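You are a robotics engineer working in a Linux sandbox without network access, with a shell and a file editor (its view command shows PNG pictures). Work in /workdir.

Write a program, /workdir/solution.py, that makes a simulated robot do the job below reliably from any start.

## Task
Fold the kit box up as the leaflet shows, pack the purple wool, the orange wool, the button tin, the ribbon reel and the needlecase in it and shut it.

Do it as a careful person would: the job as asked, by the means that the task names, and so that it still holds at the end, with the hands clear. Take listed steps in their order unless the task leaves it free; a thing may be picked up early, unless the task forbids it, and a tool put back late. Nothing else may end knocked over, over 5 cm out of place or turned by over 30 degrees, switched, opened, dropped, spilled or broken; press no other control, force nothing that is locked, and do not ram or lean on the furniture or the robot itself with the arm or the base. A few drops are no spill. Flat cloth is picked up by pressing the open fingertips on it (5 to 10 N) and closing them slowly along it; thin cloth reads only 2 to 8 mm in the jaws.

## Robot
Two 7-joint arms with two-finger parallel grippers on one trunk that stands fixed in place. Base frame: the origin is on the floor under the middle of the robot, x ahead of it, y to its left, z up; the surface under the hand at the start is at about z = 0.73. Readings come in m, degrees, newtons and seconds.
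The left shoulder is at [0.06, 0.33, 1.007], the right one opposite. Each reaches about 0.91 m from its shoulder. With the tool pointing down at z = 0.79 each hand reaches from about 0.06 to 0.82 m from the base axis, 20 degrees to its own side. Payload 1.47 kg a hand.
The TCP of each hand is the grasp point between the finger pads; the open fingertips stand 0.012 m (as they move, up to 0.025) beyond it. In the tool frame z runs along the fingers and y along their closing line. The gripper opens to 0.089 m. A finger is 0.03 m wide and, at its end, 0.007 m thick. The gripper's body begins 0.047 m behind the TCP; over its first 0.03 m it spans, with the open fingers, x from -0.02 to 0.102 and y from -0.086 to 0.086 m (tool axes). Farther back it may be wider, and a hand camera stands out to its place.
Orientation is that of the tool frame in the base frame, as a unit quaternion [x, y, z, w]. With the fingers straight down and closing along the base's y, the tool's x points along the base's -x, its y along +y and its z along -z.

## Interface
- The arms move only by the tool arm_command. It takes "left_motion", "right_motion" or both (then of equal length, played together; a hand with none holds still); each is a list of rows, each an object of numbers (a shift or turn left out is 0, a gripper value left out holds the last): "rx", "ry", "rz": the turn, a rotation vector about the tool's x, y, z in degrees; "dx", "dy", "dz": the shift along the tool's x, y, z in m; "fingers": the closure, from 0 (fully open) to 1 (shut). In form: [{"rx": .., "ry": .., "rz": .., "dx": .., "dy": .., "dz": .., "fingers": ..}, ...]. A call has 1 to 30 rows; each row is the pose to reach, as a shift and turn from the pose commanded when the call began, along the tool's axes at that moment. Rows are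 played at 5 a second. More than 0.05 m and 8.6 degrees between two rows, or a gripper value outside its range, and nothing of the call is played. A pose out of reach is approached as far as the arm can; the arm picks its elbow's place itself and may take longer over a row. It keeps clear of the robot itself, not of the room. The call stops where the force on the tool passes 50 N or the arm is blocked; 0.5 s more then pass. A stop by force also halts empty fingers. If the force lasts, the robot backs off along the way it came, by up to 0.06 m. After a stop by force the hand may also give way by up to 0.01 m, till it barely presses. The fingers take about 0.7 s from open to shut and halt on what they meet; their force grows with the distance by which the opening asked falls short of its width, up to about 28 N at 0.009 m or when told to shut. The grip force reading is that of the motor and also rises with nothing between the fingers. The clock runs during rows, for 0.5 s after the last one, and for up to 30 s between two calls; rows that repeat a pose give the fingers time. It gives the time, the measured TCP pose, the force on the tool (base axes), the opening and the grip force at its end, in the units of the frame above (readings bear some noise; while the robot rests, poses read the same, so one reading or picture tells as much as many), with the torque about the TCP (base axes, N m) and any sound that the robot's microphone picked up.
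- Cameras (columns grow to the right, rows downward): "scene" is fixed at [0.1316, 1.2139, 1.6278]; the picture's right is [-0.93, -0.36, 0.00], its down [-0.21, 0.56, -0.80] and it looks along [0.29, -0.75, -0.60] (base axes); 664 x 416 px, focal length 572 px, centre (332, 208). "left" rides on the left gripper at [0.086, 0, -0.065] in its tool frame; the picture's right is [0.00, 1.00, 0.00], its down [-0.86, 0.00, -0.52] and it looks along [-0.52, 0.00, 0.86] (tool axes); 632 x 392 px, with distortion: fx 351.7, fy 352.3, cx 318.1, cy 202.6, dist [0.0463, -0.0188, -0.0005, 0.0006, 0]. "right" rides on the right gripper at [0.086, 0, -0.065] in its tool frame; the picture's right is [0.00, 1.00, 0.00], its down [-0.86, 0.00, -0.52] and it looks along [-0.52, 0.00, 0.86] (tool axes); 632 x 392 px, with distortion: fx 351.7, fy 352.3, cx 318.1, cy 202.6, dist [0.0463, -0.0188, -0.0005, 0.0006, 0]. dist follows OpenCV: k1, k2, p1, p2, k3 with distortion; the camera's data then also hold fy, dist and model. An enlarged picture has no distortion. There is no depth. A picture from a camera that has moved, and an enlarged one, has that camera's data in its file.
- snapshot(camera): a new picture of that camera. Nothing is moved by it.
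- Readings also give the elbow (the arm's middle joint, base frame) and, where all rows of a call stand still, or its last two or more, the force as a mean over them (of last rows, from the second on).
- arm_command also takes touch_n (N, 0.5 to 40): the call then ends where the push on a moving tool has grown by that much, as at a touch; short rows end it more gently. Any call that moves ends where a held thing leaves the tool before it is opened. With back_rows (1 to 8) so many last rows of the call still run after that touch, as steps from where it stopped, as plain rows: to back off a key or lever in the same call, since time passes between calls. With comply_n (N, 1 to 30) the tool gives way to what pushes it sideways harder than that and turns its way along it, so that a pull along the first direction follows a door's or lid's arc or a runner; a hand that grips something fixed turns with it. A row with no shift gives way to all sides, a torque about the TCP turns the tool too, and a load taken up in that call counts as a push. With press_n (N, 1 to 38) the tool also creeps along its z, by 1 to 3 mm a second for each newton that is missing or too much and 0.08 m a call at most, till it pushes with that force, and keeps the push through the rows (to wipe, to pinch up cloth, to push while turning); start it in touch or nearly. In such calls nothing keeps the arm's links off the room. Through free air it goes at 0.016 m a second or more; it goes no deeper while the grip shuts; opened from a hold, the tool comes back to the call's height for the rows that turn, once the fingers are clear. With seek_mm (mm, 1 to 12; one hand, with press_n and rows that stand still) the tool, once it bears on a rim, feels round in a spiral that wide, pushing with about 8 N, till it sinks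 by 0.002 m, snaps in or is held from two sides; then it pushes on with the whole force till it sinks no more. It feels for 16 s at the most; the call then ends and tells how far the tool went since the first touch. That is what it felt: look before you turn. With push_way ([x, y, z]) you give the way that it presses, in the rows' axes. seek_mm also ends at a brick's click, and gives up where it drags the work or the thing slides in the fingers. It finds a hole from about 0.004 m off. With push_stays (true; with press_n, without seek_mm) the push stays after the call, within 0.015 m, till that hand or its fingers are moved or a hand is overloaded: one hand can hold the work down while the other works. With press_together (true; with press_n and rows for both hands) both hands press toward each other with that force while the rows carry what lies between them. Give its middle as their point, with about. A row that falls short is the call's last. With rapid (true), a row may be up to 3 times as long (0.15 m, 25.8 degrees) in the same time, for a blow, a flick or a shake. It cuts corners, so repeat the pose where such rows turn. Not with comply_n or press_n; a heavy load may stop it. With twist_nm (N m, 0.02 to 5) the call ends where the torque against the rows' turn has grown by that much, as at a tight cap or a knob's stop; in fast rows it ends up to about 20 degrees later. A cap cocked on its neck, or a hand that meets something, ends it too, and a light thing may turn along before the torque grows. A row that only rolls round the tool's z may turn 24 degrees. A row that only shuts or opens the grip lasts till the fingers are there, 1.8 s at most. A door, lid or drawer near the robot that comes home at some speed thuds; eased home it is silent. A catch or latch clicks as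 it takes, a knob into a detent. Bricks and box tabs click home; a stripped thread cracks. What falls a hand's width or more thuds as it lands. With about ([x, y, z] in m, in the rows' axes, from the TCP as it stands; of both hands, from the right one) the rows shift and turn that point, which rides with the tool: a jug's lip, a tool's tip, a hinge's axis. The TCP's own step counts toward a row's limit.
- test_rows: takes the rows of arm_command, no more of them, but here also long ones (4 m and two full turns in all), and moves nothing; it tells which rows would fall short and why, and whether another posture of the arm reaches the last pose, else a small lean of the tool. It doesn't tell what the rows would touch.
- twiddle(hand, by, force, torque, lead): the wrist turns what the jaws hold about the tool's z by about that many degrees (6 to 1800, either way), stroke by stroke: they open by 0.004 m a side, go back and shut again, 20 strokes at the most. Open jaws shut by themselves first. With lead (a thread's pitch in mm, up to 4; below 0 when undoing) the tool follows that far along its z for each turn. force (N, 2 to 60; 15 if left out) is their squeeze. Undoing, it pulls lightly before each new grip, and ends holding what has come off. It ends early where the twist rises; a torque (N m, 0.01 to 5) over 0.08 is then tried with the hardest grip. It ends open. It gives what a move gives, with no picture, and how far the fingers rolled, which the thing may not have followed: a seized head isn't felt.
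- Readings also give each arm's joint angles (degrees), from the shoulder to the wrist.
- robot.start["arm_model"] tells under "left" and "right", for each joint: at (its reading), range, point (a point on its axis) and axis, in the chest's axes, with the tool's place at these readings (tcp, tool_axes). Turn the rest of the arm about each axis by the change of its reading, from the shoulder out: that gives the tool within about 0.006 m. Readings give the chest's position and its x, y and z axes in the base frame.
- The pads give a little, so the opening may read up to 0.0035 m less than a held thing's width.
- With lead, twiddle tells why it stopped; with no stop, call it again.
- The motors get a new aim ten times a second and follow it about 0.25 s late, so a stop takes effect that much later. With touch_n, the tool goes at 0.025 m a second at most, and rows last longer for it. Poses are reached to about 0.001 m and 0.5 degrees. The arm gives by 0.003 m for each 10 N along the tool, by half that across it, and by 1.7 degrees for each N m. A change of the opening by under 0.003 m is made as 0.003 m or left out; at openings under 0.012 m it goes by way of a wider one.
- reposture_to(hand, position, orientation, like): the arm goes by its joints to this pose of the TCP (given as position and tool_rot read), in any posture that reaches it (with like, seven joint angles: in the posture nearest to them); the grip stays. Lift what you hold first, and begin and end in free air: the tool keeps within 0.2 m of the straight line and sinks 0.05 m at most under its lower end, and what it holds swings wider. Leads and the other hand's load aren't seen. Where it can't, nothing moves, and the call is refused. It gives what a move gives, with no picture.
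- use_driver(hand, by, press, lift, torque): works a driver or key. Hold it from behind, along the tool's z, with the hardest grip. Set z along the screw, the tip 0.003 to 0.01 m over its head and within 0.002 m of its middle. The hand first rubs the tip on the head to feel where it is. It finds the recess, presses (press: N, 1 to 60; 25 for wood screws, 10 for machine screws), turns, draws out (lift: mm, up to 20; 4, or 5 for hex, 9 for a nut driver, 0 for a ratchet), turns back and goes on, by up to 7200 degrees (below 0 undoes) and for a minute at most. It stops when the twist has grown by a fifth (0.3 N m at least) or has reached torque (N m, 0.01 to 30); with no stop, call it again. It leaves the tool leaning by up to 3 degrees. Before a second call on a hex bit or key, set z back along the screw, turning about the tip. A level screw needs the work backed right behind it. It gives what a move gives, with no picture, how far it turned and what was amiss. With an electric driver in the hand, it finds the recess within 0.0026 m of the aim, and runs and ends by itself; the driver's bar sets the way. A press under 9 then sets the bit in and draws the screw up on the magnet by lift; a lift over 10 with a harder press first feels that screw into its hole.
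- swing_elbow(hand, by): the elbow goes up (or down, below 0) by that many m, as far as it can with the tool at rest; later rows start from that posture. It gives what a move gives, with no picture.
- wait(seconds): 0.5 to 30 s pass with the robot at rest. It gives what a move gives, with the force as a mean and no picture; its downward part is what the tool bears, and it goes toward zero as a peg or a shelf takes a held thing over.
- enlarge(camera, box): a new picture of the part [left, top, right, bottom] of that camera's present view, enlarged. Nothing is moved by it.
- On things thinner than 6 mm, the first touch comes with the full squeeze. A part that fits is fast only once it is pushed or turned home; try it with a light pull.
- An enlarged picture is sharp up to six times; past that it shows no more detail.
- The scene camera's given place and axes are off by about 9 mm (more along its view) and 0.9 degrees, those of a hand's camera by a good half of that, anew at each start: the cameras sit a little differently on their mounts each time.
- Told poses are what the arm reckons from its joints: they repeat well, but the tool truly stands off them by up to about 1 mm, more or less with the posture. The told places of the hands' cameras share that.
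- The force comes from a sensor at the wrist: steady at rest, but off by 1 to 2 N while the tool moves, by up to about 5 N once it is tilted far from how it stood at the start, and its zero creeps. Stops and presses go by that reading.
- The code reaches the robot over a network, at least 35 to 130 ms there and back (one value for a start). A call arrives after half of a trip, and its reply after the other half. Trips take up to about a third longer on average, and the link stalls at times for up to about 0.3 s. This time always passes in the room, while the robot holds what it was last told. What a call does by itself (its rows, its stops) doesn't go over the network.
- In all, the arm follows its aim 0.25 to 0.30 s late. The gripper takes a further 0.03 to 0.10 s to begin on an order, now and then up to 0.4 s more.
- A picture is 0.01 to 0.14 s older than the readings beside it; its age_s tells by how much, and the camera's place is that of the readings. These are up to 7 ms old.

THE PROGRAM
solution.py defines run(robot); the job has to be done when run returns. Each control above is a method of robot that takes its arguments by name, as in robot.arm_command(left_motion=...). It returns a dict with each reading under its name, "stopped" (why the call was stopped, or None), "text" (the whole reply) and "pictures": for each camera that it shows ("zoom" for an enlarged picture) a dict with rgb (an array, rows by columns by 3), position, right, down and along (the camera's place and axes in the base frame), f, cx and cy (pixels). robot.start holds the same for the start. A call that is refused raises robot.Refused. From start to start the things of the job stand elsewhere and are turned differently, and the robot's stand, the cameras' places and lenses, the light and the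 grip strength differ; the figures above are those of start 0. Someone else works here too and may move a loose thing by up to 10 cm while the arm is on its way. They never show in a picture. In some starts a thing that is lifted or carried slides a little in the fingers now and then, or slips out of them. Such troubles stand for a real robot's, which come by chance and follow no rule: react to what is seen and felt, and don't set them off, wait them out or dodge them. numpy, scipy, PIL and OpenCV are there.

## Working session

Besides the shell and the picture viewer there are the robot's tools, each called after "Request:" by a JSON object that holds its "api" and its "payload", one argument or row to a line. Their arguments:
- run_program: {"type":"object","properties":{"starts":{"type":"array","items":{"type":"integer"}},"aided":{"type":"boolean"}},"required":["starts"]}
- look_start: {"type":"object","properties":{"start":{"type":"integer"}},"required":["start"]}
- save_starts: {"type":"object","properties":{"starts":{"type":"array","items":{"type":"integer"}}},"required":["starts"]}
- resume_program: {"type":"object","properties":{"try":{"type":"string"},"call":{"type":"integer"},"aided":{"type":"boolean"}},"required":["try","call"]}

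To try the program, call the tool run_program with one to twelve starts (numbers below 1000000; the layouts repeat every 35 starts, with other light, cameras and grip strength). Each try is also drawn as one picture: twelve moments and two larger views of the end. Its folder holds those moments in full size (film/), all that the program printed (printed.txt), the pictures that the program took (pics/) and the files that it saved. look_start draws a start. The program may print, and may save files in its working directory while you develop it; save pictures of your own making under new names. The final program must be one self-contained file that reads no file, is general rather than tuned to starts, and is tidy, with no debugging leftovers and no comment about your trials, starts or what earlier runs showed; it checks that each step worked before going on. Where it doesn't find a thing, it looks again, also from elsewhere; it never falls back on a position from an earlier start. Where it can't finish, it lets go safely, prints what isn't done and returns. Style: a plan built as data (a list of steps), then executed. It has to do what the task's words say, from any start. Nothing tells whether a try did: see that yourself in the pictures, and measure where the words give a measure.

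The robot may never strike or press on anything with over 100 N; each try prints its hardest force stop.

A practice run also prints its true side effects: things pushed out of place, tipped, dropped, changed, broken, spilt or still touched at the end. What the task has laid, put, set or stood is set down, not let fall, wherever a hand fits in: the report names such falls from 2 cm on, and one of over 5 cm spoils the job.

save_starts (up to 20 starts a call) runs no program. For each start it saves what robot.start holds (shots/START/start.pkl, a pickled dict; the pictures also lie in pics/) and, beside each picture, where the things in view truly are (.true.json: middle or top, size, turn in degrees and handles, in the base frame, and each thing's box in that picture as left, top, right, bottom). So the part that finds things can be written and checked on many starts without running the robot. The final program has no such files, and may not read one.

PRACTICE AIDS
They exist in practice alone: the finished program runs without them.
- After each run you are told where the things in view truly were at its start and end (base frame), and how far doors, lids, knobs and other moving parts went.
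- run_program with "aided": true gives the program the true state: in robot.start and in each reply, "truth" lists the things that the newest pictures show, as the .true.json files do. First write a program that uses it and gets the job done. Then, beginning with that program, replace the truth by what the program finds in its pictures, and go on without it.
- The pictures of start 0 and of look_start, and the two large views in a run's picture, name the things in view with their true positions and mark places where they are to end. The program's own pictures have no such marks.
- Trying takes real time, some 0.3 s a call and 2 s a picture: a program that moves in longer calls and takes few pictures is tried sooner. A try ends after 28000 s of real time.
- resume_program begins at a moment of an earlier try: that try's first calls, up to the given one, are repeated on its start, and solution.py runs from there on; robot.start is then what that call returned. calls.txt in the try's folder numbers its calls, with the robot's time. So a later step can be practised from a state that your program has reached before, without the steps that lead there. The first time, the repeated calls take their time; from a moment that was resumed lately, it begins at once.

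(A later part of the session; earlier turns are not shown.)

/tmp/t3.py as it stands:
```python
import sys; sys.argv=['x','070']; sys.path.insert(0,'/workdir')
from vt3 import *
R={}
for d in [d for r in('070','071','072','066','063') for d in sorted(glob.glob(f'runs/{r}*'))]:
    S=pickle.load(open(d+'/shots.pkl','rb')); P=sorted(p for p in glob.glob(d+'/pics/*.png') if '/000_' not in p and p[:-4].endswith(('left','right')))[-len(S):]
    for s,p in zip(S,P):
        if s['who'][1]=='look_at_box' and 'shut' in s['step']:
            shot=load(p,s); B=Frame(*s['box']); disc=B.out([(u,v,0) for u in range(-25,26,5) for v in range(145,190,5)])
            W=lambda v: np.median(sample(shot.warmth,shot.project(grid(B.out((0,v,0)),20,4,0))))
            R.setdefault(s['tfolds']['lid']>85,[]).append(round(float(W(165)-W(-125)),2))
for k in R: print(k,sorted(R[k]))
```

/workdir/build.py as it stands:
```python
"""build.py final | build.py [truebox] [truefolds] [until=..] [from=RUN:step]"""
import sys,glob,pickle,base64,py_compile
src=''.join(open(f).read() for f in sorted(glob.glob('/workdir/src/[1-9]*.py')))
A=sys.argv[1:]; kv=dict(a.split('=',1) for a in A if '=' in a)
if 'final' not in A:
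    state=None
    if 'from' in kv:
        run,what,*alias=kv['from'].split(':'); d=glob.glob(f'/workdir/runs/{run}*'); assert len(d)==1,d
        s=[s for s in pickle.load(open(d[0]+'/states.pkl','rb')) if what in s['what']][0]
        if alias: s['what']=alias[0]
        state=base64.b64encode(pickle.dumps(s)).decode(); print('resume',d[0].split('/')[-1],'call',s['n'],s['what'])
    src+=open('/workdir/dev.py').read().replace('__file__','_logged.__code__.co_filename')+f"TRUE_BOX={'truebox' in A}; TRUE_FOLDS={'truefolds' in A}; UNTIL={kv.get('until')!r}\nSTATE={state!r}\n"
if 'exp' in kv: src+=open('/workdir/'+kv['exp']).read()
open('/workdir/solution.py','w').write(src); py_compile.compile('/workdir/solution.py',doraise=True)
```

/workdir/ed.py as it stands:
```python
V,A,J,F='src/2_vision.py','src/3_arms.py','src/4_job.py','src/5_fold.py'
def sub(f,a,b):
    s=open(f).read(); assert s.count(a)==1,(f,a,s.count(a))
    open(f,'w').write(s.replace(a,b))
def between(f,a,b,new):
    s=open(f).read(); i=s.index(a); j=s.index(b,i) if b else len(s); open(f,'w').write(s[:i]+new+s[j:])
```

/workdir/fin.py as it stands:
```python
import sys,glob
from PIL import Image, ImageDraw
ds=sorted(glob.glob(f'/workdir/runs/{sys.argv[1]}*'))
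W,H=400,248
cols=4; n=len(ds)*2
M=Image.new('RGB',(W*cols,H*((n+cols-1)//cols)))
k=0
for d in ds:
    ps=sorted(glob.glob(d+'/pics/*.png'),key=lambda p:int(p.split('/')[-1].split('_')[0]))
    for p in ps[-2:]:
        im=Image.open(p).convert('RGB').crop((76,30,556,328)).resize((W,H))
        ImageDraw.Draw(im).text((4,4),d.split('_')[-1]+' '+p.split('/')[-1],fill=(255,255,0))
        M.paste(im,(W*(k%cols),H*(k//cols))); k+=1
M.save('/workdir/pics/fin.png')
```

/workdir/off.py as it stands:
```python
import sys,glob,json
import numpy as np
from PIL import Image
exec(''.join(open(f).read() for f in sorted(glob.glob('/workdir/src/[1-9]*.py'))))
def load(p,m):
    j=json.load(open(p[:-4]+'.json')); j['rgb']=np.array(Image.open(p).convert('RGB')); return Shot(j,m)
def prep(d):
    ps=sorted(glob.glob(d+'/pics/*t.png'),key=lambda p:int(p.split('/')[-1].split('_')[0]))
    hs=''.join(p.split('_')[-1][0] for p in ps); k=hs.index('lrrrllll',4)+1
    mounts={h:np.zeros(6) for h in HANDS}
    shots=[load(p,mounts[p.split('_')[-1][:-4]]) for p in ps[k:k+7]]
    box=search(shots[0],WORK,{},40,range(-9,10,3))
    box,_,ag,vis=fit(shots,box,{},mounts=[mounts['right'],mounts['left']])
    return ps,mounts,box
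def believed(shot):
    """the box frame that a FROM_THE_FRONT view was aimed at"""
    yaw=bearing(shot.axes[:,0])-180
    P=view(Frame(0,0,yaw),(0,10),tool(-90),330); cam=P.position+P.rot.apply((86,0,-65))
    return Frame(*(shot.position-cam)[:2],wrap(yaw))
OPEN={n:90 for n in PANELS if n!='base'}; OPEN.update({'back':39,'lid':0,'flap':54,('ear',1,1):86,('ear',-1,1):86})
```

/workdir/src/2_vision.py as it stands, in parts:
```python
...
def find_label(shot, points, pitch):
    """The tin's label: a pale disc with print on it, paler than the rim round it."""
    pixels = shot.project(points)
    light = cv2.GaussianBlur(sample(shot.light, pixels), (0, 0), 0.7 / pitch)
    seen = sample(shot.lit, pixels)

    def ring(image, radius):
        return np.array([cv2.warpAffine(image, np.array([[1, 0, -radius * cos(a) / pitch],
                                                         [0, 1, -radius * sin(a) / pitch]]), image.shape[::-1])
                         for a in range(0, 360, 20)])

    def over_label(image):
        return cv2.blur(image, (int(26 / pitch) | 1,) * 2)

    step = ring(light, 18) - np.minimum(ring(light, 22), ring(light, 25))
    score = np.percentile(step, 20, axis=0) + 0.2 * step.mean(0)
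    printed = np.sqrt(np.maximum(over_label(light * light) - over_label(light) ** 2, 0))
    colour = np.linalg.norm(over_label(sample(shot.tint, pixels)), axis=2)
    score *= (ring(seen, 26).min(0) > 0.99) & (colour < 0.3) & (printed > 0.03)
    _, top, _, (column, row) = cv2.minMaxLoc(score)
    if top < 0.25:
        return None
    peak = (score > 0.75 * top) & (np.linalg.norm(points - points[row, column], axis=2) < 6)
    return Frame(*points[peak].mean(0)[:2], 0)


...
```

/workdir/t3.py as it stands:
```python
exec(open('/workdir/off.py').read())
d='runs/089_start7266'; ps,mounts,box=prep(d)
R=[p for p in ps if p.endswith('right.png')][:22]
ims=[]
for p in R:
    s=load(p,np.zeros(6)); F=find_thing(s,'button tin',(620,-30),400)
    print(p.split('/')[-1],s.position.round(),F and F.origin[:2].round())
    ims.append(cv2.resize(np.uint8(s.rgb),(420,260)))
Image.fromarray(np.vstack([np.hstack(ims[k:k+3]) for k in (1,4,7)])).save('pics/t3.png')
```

```bash
cd /workdir && python3 - <<'E'
from ed import *
sub(V,"(printed > 0.03)","(printed > 0.009)")
sub(V,"if top < 0.25:","if top < 0.28:")
E
sed -i 's/Pool(8)/Pool(2)/; s/P=sorted(p for p in glob.glob(d+.\/pics\/\*.png.) if .\/000_. not in p and p\[:-4\].endswith((.left.,.right.)))/P=sorted((p for p in glob.glob(d+"\/pics\/*.png") if "\/000_" not in p and p[:-4].endswith(("left","right"))),key=lambda p:int(p.split("\/")[-1].split("_")[0]))/' vt3.py
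export OMP_NUM_THREADS=1 OPENBLAS_NUM_THREADS=1; time timeout 570 python3 vt3.py 070,073,075,077,078,079,080; python3 t3.py | head -13
```

```text
purple wool survey in view 142 missed 0 err50/95/max 3.6 12.7 15.5 ['073_start13/pics/026_right.png']
purple wool approach in view 86 missed 1 err50/95/max 3.4 9.7 27.6 ['070_start2/pics/056_right.png']
purple wool look_at_box in view 288 missed 0 err50/95/max 2.7 4.7 5.4 []
orange wool survey in view 153 missed 0 err50/95/max 3.7 10.0 12.8 []
orange wool approach in view 91 missed 1 err50/95/max 2.1 9.1 11.6 []
orange wool look_at_box in view 230 missed 0 err50/95/max 3.0 4.7 5.7 []
button tin survey in view 155 missed 0 err50/95/max 3.3 11.9 18.6 ['070_start2/pics/026_right.png', '070_start2/pics/049_right.png', '070_start2/pics/069_right.png']
button tin approach in view 93 missed 9 err50/95/max 1.8 6.9 10.2 []
button tin look_at_box in view 170 missed 0 err50/95/max 1.6 3.4 3.7 []
ribbon reel survey in view 176 missed 2 err50/95/max 3.4 11.5 16.0 ['073_start13/pics/026_right.png', '073_start13/pics/045_right.png']
ribbon reel approach in view 128 missed 4 err50/95/max 1.1 9.7 35.5 ['070_start4/pics/030_right.png', '075_start17/pics/501_right.png']
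ribbon reel look_at_box in view 108 missed 0 err50/95/max 2.2 4.1 4.6 []
needlecase survey in view 185 missed 0 err50/95/max 3.4 10.6 16.3 ['070_start2/pics/026_right.png', '070_start2/pics/049_right.png', '070_start2/pics/069_right.png']
needlecase approach in view 113 missed 2 err50/95/max 1.9 13.1 20.9 ['073_start11/pics/346_right.png', '075_start6/pics/370_right.png', '075_start3/pics/385_right.png']
needlecase look_at_box in view 50 missed 0 err50/95/max 3.9 5.7 5.9 []
000_right.png [ 365. -110. 1052.] [ 691. -101.]
026_right.png [ 630.  -79. 1230.] [695. -96.]
030_right.png [753.  -2. 933.] [700. -98.]
045_right.png [ 631.  -80. 1230.] [695. -96.]
049_right.png [ 561. -120. 1250.] [699. -96.]
051_right.png [ 521.  120. 1211.] [697. -94.]
053_right.png [ 400. -100. 1211.] None
059_right.png [ 631.  -78. 1230.] [694. -96.]
063_right.png [ 561. -119. 1250.] [699. -97.]
065_right.png [ 520.  120. 1211.] [697. -94.]
068_right.png [ 400. -100. 1210.] None
074_right.png [ 631.  -78. 1230.] [694. -96.]
104_right.png [ 469.  -17. 1029.] None
real	1m12.763s
user	2m15.362s
sys	0m4.383s
```

```bash
cd /workdir && python3 build.py final && awk 'length>120' solution.py; python3 -m pyflakes solution.py 2>&1 | head; wc -l solution.py; rm -rf src_110; cp -r src src_110
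```

```text
python3.13: No module named pyflakes
1344 solution.py
```

Request:
{"api": "run_program", "payload": {
  "starts": [8774,9125,9477,9828,10179]
}}

```text
start 8774: the program ran to its end; ended at 843 s after 478 calls; force stops 0; side effects: none; picture: runs/110_start8774/film.png
truly, at the start (base frame, m): kit box middle [0.486, 0.215, 0.731], turned -10.0 degrees; purple wool middle [0.708, -0.07, 0.739], turned 131.0 degrees; kit box inside top [0.486, 0.217, 0.733], turned -10.0 degrees; orange wool middle [0.745, 0.066, 0.739], turned 68.0 degrees; button tin middle [0.602, 0.029, 0.739], turned 19.0 degrees; ribbon reel middle [0.553, -0.136, 0.738], turned 150.0 degrees; needlecase middle [0.463, -0.098, 0.738], turned -178.0 degrees; kit box inner wall middle [0.458, 0.061, 0.731], turned to -0.0 degrees (shut 90.0, open 0.0); kit box wall top middle [0.463, 0.088, 0.731], turned to -0.0 degrees (shut 90.0, open 0.0); kit box front wall middle [0.468, 0.115, 0.731], turned to -0.0 degrees (shut 90.0, open 0.0); kit box left side middle [0.366, 0.236, 0.731], turned to 0.0 degrees (shut 90.0, open 0.0); kit box right front ear middle [0.587, 0.093, 0.731], turned to -0.0 degrees (shut 90.0, open 0.0); kit box left front ear middle [0.349, 0.135, 0.731], turned to -0.0 degrees (shut 90.0, open 0.0); kit box left back ear middle [0.384, 0.336, 0.731], turned to 0.0 degrees (shut 90.0, open 0.0); kit box back wall middle [0.503, 0.315, 0.731], turned to -0.0 degrees (shut 90.0, open 0.0); kit box right side middle [0.605, 0.194, 0.731], turned to 0.0 degrees (shut 90.0, open 0.0)
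truly, at the end (base frame, m): kit box middle [0.472, 0.167, 0.731], turned -5.0 degrees; kit box inside top [0.473, 0.169, 0.733], turned -5.0 degrees; orange wool middle [0.476, 0.138, 0.742], turned -95.0 degrees; button tin middle [0.499, 0.207, 0.742], turned -108.0 degrees; needlecase middle [0.525, 0.142, 0.741], turned 85.0 degrees; kit box left back ear middle [0.411, 0.246, 0.756], turned to 89.4 degrees (shut 90.0, open 0.0); kit box back wall middle [0.48, 0.244, 0.756], turned to 87.4 degrees (shut 90.0, open 0.0); kit box left lid wing middle [0.381, 0.18, 0.761], turned to 89.4 degrees (shut 90.0, open 0.0); kit box lid middle [0.473, 0.174, 0.78], turned to 93.0 degrees (shut 90.0, open 0.0); kit box left side middle [0.376, 0.176, 0.756], turned to 89.9 degrees (shut 90.0, open 0.0); kit box right back ear middle [0.548, 0.233, 0.756], turned to 89.4 degrees (shut 90.0, open 0.0); kit box wall top middle [0.466, 0.094, 0.781], turned to 88.6 degrees (shut 90.0, open 0.0); kit box front wall middle [0.465, 0.09, 0.756], turned to 89.4 degrees (shut 90.0, open 0.0); kit box inner wall middle [0.466, 0.097, 0.757], turned to 90.6 degrees (shut 90.0, open 0.0); kit box left front ear middle [0.399, 0.1, 0.756], turned to 89.6 degrees (shut 90.0, open 0.0); kit box lid flap middle [0.466, 0.102, 0.759], turned to 86.7 degrees (shut 90.0, open 0.0)
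truly, parts that move: kit box inner wall turns from 90 (shut) to 0 (open) degrees: -0 at the start, -0 to 109.5 on the way, 90.6 at the end; kit box wall top turns from 90 (shut) to 0 (open) degrees: -0 at the start, -0.1 to 98.4 on the way, 88.6 at the end; kit box front wall turns from 90 (shut) to 0 (open) degrees: -0 at the start, -0 to 90.6 on the way, 89.4 at the end; kit box left side turns from 90 (shut) to 0 (open) degrees: 0 at the start, 0 to 160.6 on the way, 89.9 at the end; kit box right front ear turns from 90 (shut) to 0 (open) degrees: -0 at the start, -78.9 to 152.7 on the way, 89.6 at the end; kit box left front ear turns from 90 (shut) to 0 (open) degrees: -0 at the start, -77.3 to 152 on the way, 89.6 at the end; kit box left back ear turns from 90 (shut) to 0 (open) degrees: 0 at the start, -77.3 to 151.1 on the way, 89.4 at the end; kit box back wall turns from 90 (shut) to 0 (open) degrees: -0 at the start, -0 to 90.5 on the way, 87.4 at the end
fold the left wing: the crease stands at -3 degrees
The box is folded, packed and shut.

start 9125: the program ran to its end; ended at 877 s after 486 calls; force stops 0; side effects: none; picture: runs/110_start9125/film.png
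truly, at the start (base frame, m): kit box middle [0.501, 0.248, 0.731], turned 19.0 degrees; purple wool middle [0.448, -0.018, 0.739], turned -84.0 degrees; kit box inside top [0.501, 0.25, 0.733], turned 19.0 degrees; orange wool middle [0.709, 0.03, 0.739], turned 39.0 degrees; button tin middle [0.542, -0.048, 0.739], turned 90.0 degrees; ribbon reel middle [0.627, -0.068, 0.738], turned -152.0 degrees; needlecase middle [0.806, -0.042, 0.738], turned 134.0 degrees; kit box back wall middle [0.468, 0.344, 0.731], turned to -0.0 degrees (shut 90.0, open 0.0); kit box left back ear middle [0.354, 0.303, 0.731], turned to 0.0 degrees (shut 90.0, open 0.0); kit box right back ear middle [0.582, 0.383, 0.731], turned to 0.0 degrees (shut 90.0, open 0.0); kit box lid middle [0.436, 0.434, 0.731], turned to 0.0 degrees (shut 90.0, open 0.0); kit box left side middle [0.387, 0.208, 0.731], turned to 0.0 degrees (shut 90.0, open 0.0); kit box right side middle [0.616, 0.288, 0.731], turned to 0.0 degrees (shut 90.0, open 0.0); kit box left lid wing middle [0.331, 0.4, 0.731], turned to 0.0 degrees (shut 90.0, open 0.0); kit box front wall middle [0.535, 0.152, 0.731], turned to -0.0 degrees (shut 90.0, open 0.0); kit box right lid wing middle [0.539, 0.474, 0.731], turned to 0.0 degrees (shut 90.0, open 0.0)
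truly, at the end (base frame, m): kit box middle [0.477, 0.168, 0.731], turned -1.0 degrees; kit box inside top [0.477, 0.17, 0.733], turned -1.0 degrees; button tin middle [0.501, 0.207, 0.742], turned -33.0 degrees; ribbon reel middle [0.436, 0.208, 0.741], turned 92.0 degrees; needlecase middle [0.533, 0.147, 0.741], turned 89.0 degrees; kit box left back ear middle [0.41, 0.243, 0.756], turned to 89.4 degrees (shut 90.0, open 0.0); kit box back wall middle [0.479, 0.246, 0.756], turned to 87.4 degrees (shut 90.0, open 0.0); kit box left lid wing middle [0.385, 0.175, 0.762], turned to 89.5 degrees (shut 90.0, open 0.0); kit box lid middle [0.477, 0.176, 0.78], turned to 92.7 degrees (shut 90.0, open 0.0); kit box right back ear middle [0.548, 0.24, 0.756], turned to 89.4 degrees (shut 90.0, open 0.0); kit box left side middle [0.381, 0.171, 0.756], turned to 90.2 degrees (shut 90.0, open 0.0); kit box wall top middle [0.475, 0.095, 0.78], turned to 91.0 degrees (shut 90.0, open 0.0); kit box front wall middle [0.475, 0.092, 0.756], turned to 89.4 degrees (shut 90.0, open 0.0); kit box left front ear middle [0.408, 0.096, 0.756], turned to 89.6 degrees (shut 90.0, open 0.0); kit box inner wall middle [0.475, 0.099, 0.756], turned to 88.2 degrees (shut 90.0, open 0.0); kit box lid flap middle [0.476, 0.103, 0.76], turned to 86.9 degrees (shut 90.0, open 0.0)
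truly, parts that move: kit box back wall turns from 90 (shut) to 0 (open) degrees: -0 at the start, -0 to 90.5 on the way, 87.4 at the end; kit box left back ear turns from 90 (shut) to 0 (open) degrees: 0 at the start, -77.4 to 150.6 on the way, 89.4 at the end; kit box right back ear turns from 90 (shut) to 0 (open) degrees: 0 at the start, -78.9 to 149.4 on the way, 89.4 at the end; kit box lid turns from 90 (shut) to 0 (open) degrees: 0 at the start, -2 to 92.7 on the way, 92.7 at the end; kit box left side turns from 90 (shut) to 0 (open) degrees: 0 at the start, 0 to 160.6 on the way, 90.2 at the end; kit box right side turns from 90 (shut) to 0 (open) degrees: 0 at the start, 0 to 161.5 on the way, 89.7 at the end; kit box left lid wing turns from 90 (shut) to 0 (open) degrees: 0 at the start, 0 to 172 on the way, 89.5 at the end; kit box front wall turns from 90 (shut) to 0 (open) degrees: -0 at the start, -0 to 90.6 on the way, 89.4 at the end
pack the button tin: the button tin is not in the grip
The box is folded, packed and shut.

start 9477: the program ran to its end; ended at 841 s after 463 calls; force stops 0; side effects: none; picture: runs/110_start9477/film.png
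truly, at the start (base frame, m): kit box middle [0.579, 0.219, 0.731], turned 31.0 degrees; purple wool middle [0.545, -0.046, 0.739], turned -3.0 degrees; kit box inside top [0.578, 0.22, 0.733], turned 31.0 degrees; orange wool middle [0.622, -0.204, 0.739], turned -143.0 degrees; button tin middle [0.397, 0.021, 0.739], turned -130.0 degrees; ribbon reel middle [0.702, -0.047, 0.738], turned -148.0 degrees; needlecase middle [0.606, -0.11, 0.738], turned -23.0 degrees; kit box left back ear middle [0.423, 0.243, 0.731], turned to 0.0 degrees (shut 90.0, open 0.0); kit box left lid wing middle [0.381, 0.334, 0.731], turned to 0.0 degrees (shut 90.0, open 0.0); kit box left side middle [0.475, 0.156, 0.731], turned to 0.0 degrees (shut 90.0, open 0.0); kit box back wall middle [0.527, 0.305, 0.731], turned to -0.0 degrees (shut 90.0, open 0.0); kit box lid middle [0.477, 0.388, 0.731], turned to 0.0 degrees (shut 90.0, open 0.0); kit box left front ear middle [0.528, 0.068, 0.731], turned to -0.0 degrees (shut 90.0, open 0.0); kit box lid flap middle [0.43, 0.466, 0.731], turned to 0.0 degrees (shut 90.0, open 0.0); kit box front wall middle [0.631, 0.132, 0.731], turned to -0.0 degrees (shut 90.0, open 0.0); kit box right back ear middle [0.631, 0.367, 0.731], turned to 0.0 degrees (shut 90.0, open 0.0)
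truly, at the end (base frame, m): kit box middle [0.481, 0.158, 0.731], turned -6.0 degrees; purple wool middle [0.433, 0.134, 0.742], turned -97.0 degrees; kit box inside top [0.481, 0.16, 0.733], turned -6.0 degrees; button tin middle [0.511, 0.194, 0.742], turned 81.0 degrees; needlecase middle [0.536, 0.132, 0.741], turned -97.0 degrees; kit box left back ear middle [0.419, 0.238, 0.756], turned to 89.5 degrees (shut 90.0, open 0.0); kit box back wall middle [0.488, 0.235, 0.756], turned to 87.5 degrees (shut 90.0, open 0.0); kit box left lid wing middle [0.389, 0.171, 0.76], turned to 89.6 degrees (shut 90.0, open 0.0); kit box left side middle [0.385, 0.167, 0.756], turned to 90.3 degrees (shut 90.0, open 0.0); kit box lid middle [0.481, 0.165, 0.779], turned to 93.6 degrees (shut 90.0, open 0.0); kit box right back ear middle [0.556, 0.224, 0.756], turned to 89.5 degrees (shut 90.0, open 0.0); kit box wall top middle [0.473, 0.085, 0.781], turned to 86.7 degrees (shut 90.0, open 0.0); kit box front wall middle [0.473, 0.082, 0.756], turned to 89.4 degrees (shut 90.0, open 0.0); kit box left front ear middle [0.407, 0.092, 0.756], turned to 89.6 degrees (shut 90.0, open 0.0); kit box inner wall middle [0.474, 0.089, 0.757], turned to 92.5 degrees (shut 90.0, open 0.0); kit box lid flap middle [0.474, 0.093, 0.758], turned to 86.1 degrees (shut 90.0, open 0.0)
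truly, parts that move: kit box left back ear turns from 90 (shut) to 0 (open) degrees: 0 at the start, -78.2 to 152.3 on the way, 89.5 at the end; kit box left lid wing turns from 90 (shut) to 0 (open) degrees: 0 at the start, 0 to 172 on the way, 89.6 at the end; kit box left side turns from 90 (shut) to 0 (open) degrees: 0 at the start, 0 to 160.9 on the way, 90.3 at the end; kit box back wall turns from 90 (shut) to 0 (open) degrees: -0 at the start, -0 to 90.5 on the way, 87.5 at the end; kit box lid turns from 90 (shut) to 0 (open) degrees: 0 at the start, -4.8 to 93.6 on the way, 93.6 at the end; kit box left front ear turns from 90 (shut) to 0 (open) degrees: -0 at the start, -78.3 to 148.5 on the way, 89.6 at the end; kit box lid flap turns from 90 (shut) to 0 (open) degrees: 0 at the start, -1.1 to 127.1 on the way, 86.1 at the end; kit box front wall turns from 90 (shut) to 0 (open) degrees: -0 at the start, -0 to 90.7 on the way, 89.4 at the end
make room for folding: the button tin is not in the grip
The box is folded, packed and shut.

start 9828: the program ran to its end; ended at 879 s after 467 calls; force stops 0; side effects: none; picture: runs/110_start9828/film.png
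truly, at the start (base frame, m): kit box middle [0.594, 0.217, 0.731], turned 13.0 degrees; purple wool middle [0.625, -0.236, 0.739], turned -47.0 degrees; kit box inside top [0.593, 0.218, 0.733], turned 13.0 degrees; orange wool middle [0.497, -0.06, 0.739], turned 86.0 degrees; button tin middle [0.52, -0.182, 0.739], turned 99.0 degrees; ribbon reel middle [0.725, -0.184, 0.738], turned -45.0 degrees; needlecase middle [0.809, -0.18, 0.738], turned 82.0 degrees; kit box left side middle [0.476, 0.189, 0.731], turned to 0.0 degrees (shut 90.0, open 0.0); kit box left front ear middle [0.499, 0.09, 0.731], turned to -0.0 degrees (shut 90.0, open 0.0); kit box left back ear middle [0.453, 0.288, 0.731], turned to 0.0 degrees (shut 90.0, open 0.0); kit box front wall middle [0.616, 0.118, 0.731], turned to -0.0 degrees (shut 90.0, open 0.0); kit box wall top middle [0.623, 0.091, 0.731], turned to -0.0 degrees (shut 90.0, open 0.0); kit box back wall middle [0.571, 0.315, 0.731], turned to -0.0 degrees (shut 90.0, open 0.0); kit box inner wall middle [0.629, 0.064, 0.731], turned to -0.0 degrees (shut 90.0, open 0.0); kit box left lid wing middle [0.441, 0.387, 0.731], turned to 0.0 degrees (shut 90.0, open 0.0); kit box lid middle [0.55, 0.409, 0.731], turned to 0.0 degrees (shut 90.0, open 0.0)
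truly, at the end (base frame, m): kit box middle [0.479, 0.162, 0.731], turned -3.0 degrees; kit box inside top [0.48, 0.164, 0.733], turned -3.0 degrees; orange wool middle [0.486, 0.137, 0.742], turned -93.0 degrees; kit box left back ear middle [0.415, 0.239, 0.756], turned to 89.4 degrees (shut 90.0, open 0.0); kit box back wall middle [0.484, 0.24, 0.756], turned to 87.5 degrees (shut 90.0, open 0.0); kit box left lid wing middle [0.388, 0.172, 0.761], turned to 89.3 degrees (shut 90.0, open 0.0); kit box lid middle [0.48, 0.169, 0.78], turned to 93.2 degrees (shut 90.0, open 0.0); kit box left side middle [0.383, 0.168, 0.756], turned to 90.3 degrees (shut 90.0, open 0.0); kit box right back ear middle [0.553, 0.231, 0.756], turned to 89.4 degrees (shut 90.0, open 0.0); kit box wall top middle [0.475, 0.089, 0.781], turned to 89.8 degrees (shut 90.0, open 0.0); kit box front wall middle [0.475, 0.085, 0.756], turned to 89.4 degrees (shut 90.0, open 0.0); kit box left front ear middle [0.408, 0.093, 0.756], turned to 89.6 degrees (shut 90.0, open 0.0); kit box inner wall middle [0.475, 0.092, 0.756], turned to 89.4 degrees (shut 90.0, open 0.0); kit box lid flap middle [0.476, 0.097, 0.759], turned to 86.5 degrees (shut 90.0, open 0.0); kit box right front ear middle [0.542, 0.085, 0.756], turned to 89.6 degrees (shut 90.0, open 0.0); kit box right lid wing middle [0.572, 0.161, 0.761], turned to 88.9 degrees (shut 90.0, open 0.0)
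truly, parts that move: kit box left side turns from 90 (shut) to 0 (open) degrees: 0 at the start, -0.1 to 160.3 on the way, 90.3 at the end; kit box left front ear turns from 90 (shut) to 0 (open) degrees: -0 at the start, -76.1 to 153.6 on the way, 89.6 at the end; kit box left back ear turns from 90 (shut) to 0 (open) degrees: 0 at the start, -76.1 to 152.6 on the way, 89.4 at the end; kit box front wall turns from 90 (shut) to 0 (open) degrees: -0 at the start, -0 to 90.6 on the way, 89.4 at the end; kit box wall top turns from 90 (shut) to 0 (open) degrees: -0 at the start, -0 to 98.7 on the way, 89.8 at the end; kit box back wall turns from 90 (shut) to 0 (open) degrees: -0 at the start, -0.1 to 90.5 on the way, 87.5 at the end; kit box inner wall turns from 90 (shut) to 0 (open) degrees: -0 at the start, -0 to 109.7 on the way, 89.4 at the end; kit box left lid wing turns from 90 (shut) to 0 (open) degrees: 0 at the start, 0 to 172 on the way, 89.3 at the end
pack the orange wool: the orange wool is not in the grip
The box is folded, packed and shut.

start 10179: the program ran to its end; ended at 823 s after 449 calls; force stops 0; side effects: none; picture: runs/110_start10179/film.png
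truly, at the start (base frame, m): kit box middle [0.629, 0.279, 0.731], turned 50.0 degrees; purple wool middle [0.614, 0.053, 0.739], turned 176.0 degrees; kit box inside top [0.627, 0.28, 0.733], turned 50.0 degrees; orange wool middle [0.531, -0.011, 0.739], turned -171.0 degrees; button tin middle [0.663, -0.111, 0.739], turned -169.0 degrees; ribbon reel middle [0.774, -0.018, 0.738], turned 151.0 degrees; needlecase middle [0.677, -0.029, 0.738], turned 15.0 degrees; kit box left lid wing middle [0.404, 0.324, 0.731], turned to 0.0 degrees (shut 90.0, open 0.0); kit box left back ear middle [0.474, 0.252, 0.731], turned to 0.0 degrees (shut 90.0, open 0.0); kit box left side middle [0.55, 0.187, 0.731], turned to 0.0 degrees (shut 90.0, open 0.0); kit box left front ear middle [0.629, 0.121, 0.731], turned to -0.0 degrees (shut 90.0, open 0.0); kit box lid middle [0.478, 0.407, 0.731], turned to 0.0 degrees (shut 90.0, open 0.0); kit box back wall middle [0.552, 0.345, 0.731], turned to -0.0 degrees (shut 90.0, open 0.0); kit box lid flap middle [0.408, 0.466, 0.731], turned to 0.0 degrees (shut 90.0, open 0.0); kit box right lid wing middle [0.548, 0.493, 0.731], turned to 0.0 degrees (shut 90.0, open 0.0)
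truly, at the end (base frame, m): kit box middle [0.481, 0.167, 0.731], turned -2.0 degrees; purple wool middle [0.431, 0.14, 0.742], turned 89.0 degrees; kit box inside top [0.481, 0.168, 0.733], turned -2.0 degrees; orange wool middle [0.488, 0.138, 0.742], turned 89.0 degrees; button tin middle [0.508, 0.207, 0.742], turned 79.0 degrees; ribbon reel middle [0.441, 0.207, 0.741], turned 37.0 degrees; needlecase middle [0.537, 0.147, 0.741], turned -92.0 degrees; kit box left back ear middle [0.415, 0.242, 0.756], turned to 89.4 degrees (shut 90.0, open 0.0); kit box back wall middle [0.483, 0.244, 0.756], turned to 87.5 degrees (shut 90.0, open 0.0); kit box left lid wing middle [0.389, 0.174, 0.761], turned to 89.3 degrees (shut 90.0, open 0.0); kit box lid middle [0.481, 0.174, 0.779], turned to 93.4 degrees (shut 90.0, open 0.0); kit box left side middle [0.385, 0.17, 0.756], turned to 90.3 degrees (shut 90.0, open 0.0); kit box right back ear middle [0.552, 0.238, 0.756], turned to 89.4 degrees (shut 90.0, open 0.0); kit box wall top middle [0.479, 0.093, 0.781], turned to 89.5 degrees (shut 90.0, open 0.0); kit box front wall middle [0.478, 0.09, 0.756], turned to 89.4 degrees (shut 90.0, open 0.0); kit box left front ear middle [0.411, 0.096, 0.756], turned to 89.6 degrees (shut 90.0, open 0.0)
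truly, parts that move: kit box left lid wing turns from 90 (shut) to 0 (open) degrees: 0 at the start, 0 to 172 on the way, 89.3 at the end; kit box left back ear turns from 90 (shut) to 0 (open) degrees: 0 at the start, -77.5 to 152.4 on the way, 89.4 at the end; kit box left side turns from 90 (shut) to 0 (open) degrees: 0 at the start, 0 to 160.7 on the way, 90.3 at the end; kit box left front ear turns from 90 (shut) to 0 (open) degrees: -0 at the start, -77.5 to 151.6 on the way, 89.6 at the end; kit box lid turns from 90 (shut) to 0 (open) degrees: 0 at the start, -2.7 to 93.4 on the way, 93.4 at the end; kit box back wall turns from 90 (shut) to 0 (open) degrees: -0 at the start, -0 to 90.5 on the way, 87.5 at the end; kit box lid flap turns from 90 (shut) to 0 (open) degrees: 0 at the start, -0.5 to 115.6 on the way, 86.3 at the end; kit box right lid wing turns from 90 (shut) to 0 (open) degrees: 0 at the start, 0 to 172 on the way, 89.4 at the end
The box is folded, packed and shut.
```

```bash
cd /workdir && python3 fin.py 110; for d in runs/110*; do echo $d; grep -n -i "left the tool\|thud" $d/calls.txt | head -5; done; head -c 600 runs/110_start9125/calls.txt
```

```text
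runs/110_start10179
runs/110_start8774
runs/110_start9125
runs/110_start9477
runs/110_start9828
1 4.0 s reposture_to
2 5.0 s arm_command
3 9.2 s reposture_to
4 10.2 s arm_command
5 10.3 s snapshot
6 12.0 s arm_command
7 14.0 s arm_command
8 14.1 s snapshot
9 15.9 s arm_command
10 16.0 s snapshot
11 18.6 s reposture_to
12 19.6 s arm_command
13 19.7 s snapshot
14 23.5 s reposture_to
15 24.6 s arm_command
16 24.6 s snapshot
17 27.7 s reposture_to
18 28.7 s arm_command
19 31.1 s reposture_to
20 32.2 s arm_command
21 32.3 s snapshot
22 34.7 s reposture_to
23 36.1 s arm_command
24 36.2 s snapshot
25 37.4 s arm_command
26 40.5 s arm_command
27 42.3 s arm_command
28 43.5 s arm_command
29 44.9 s 
```

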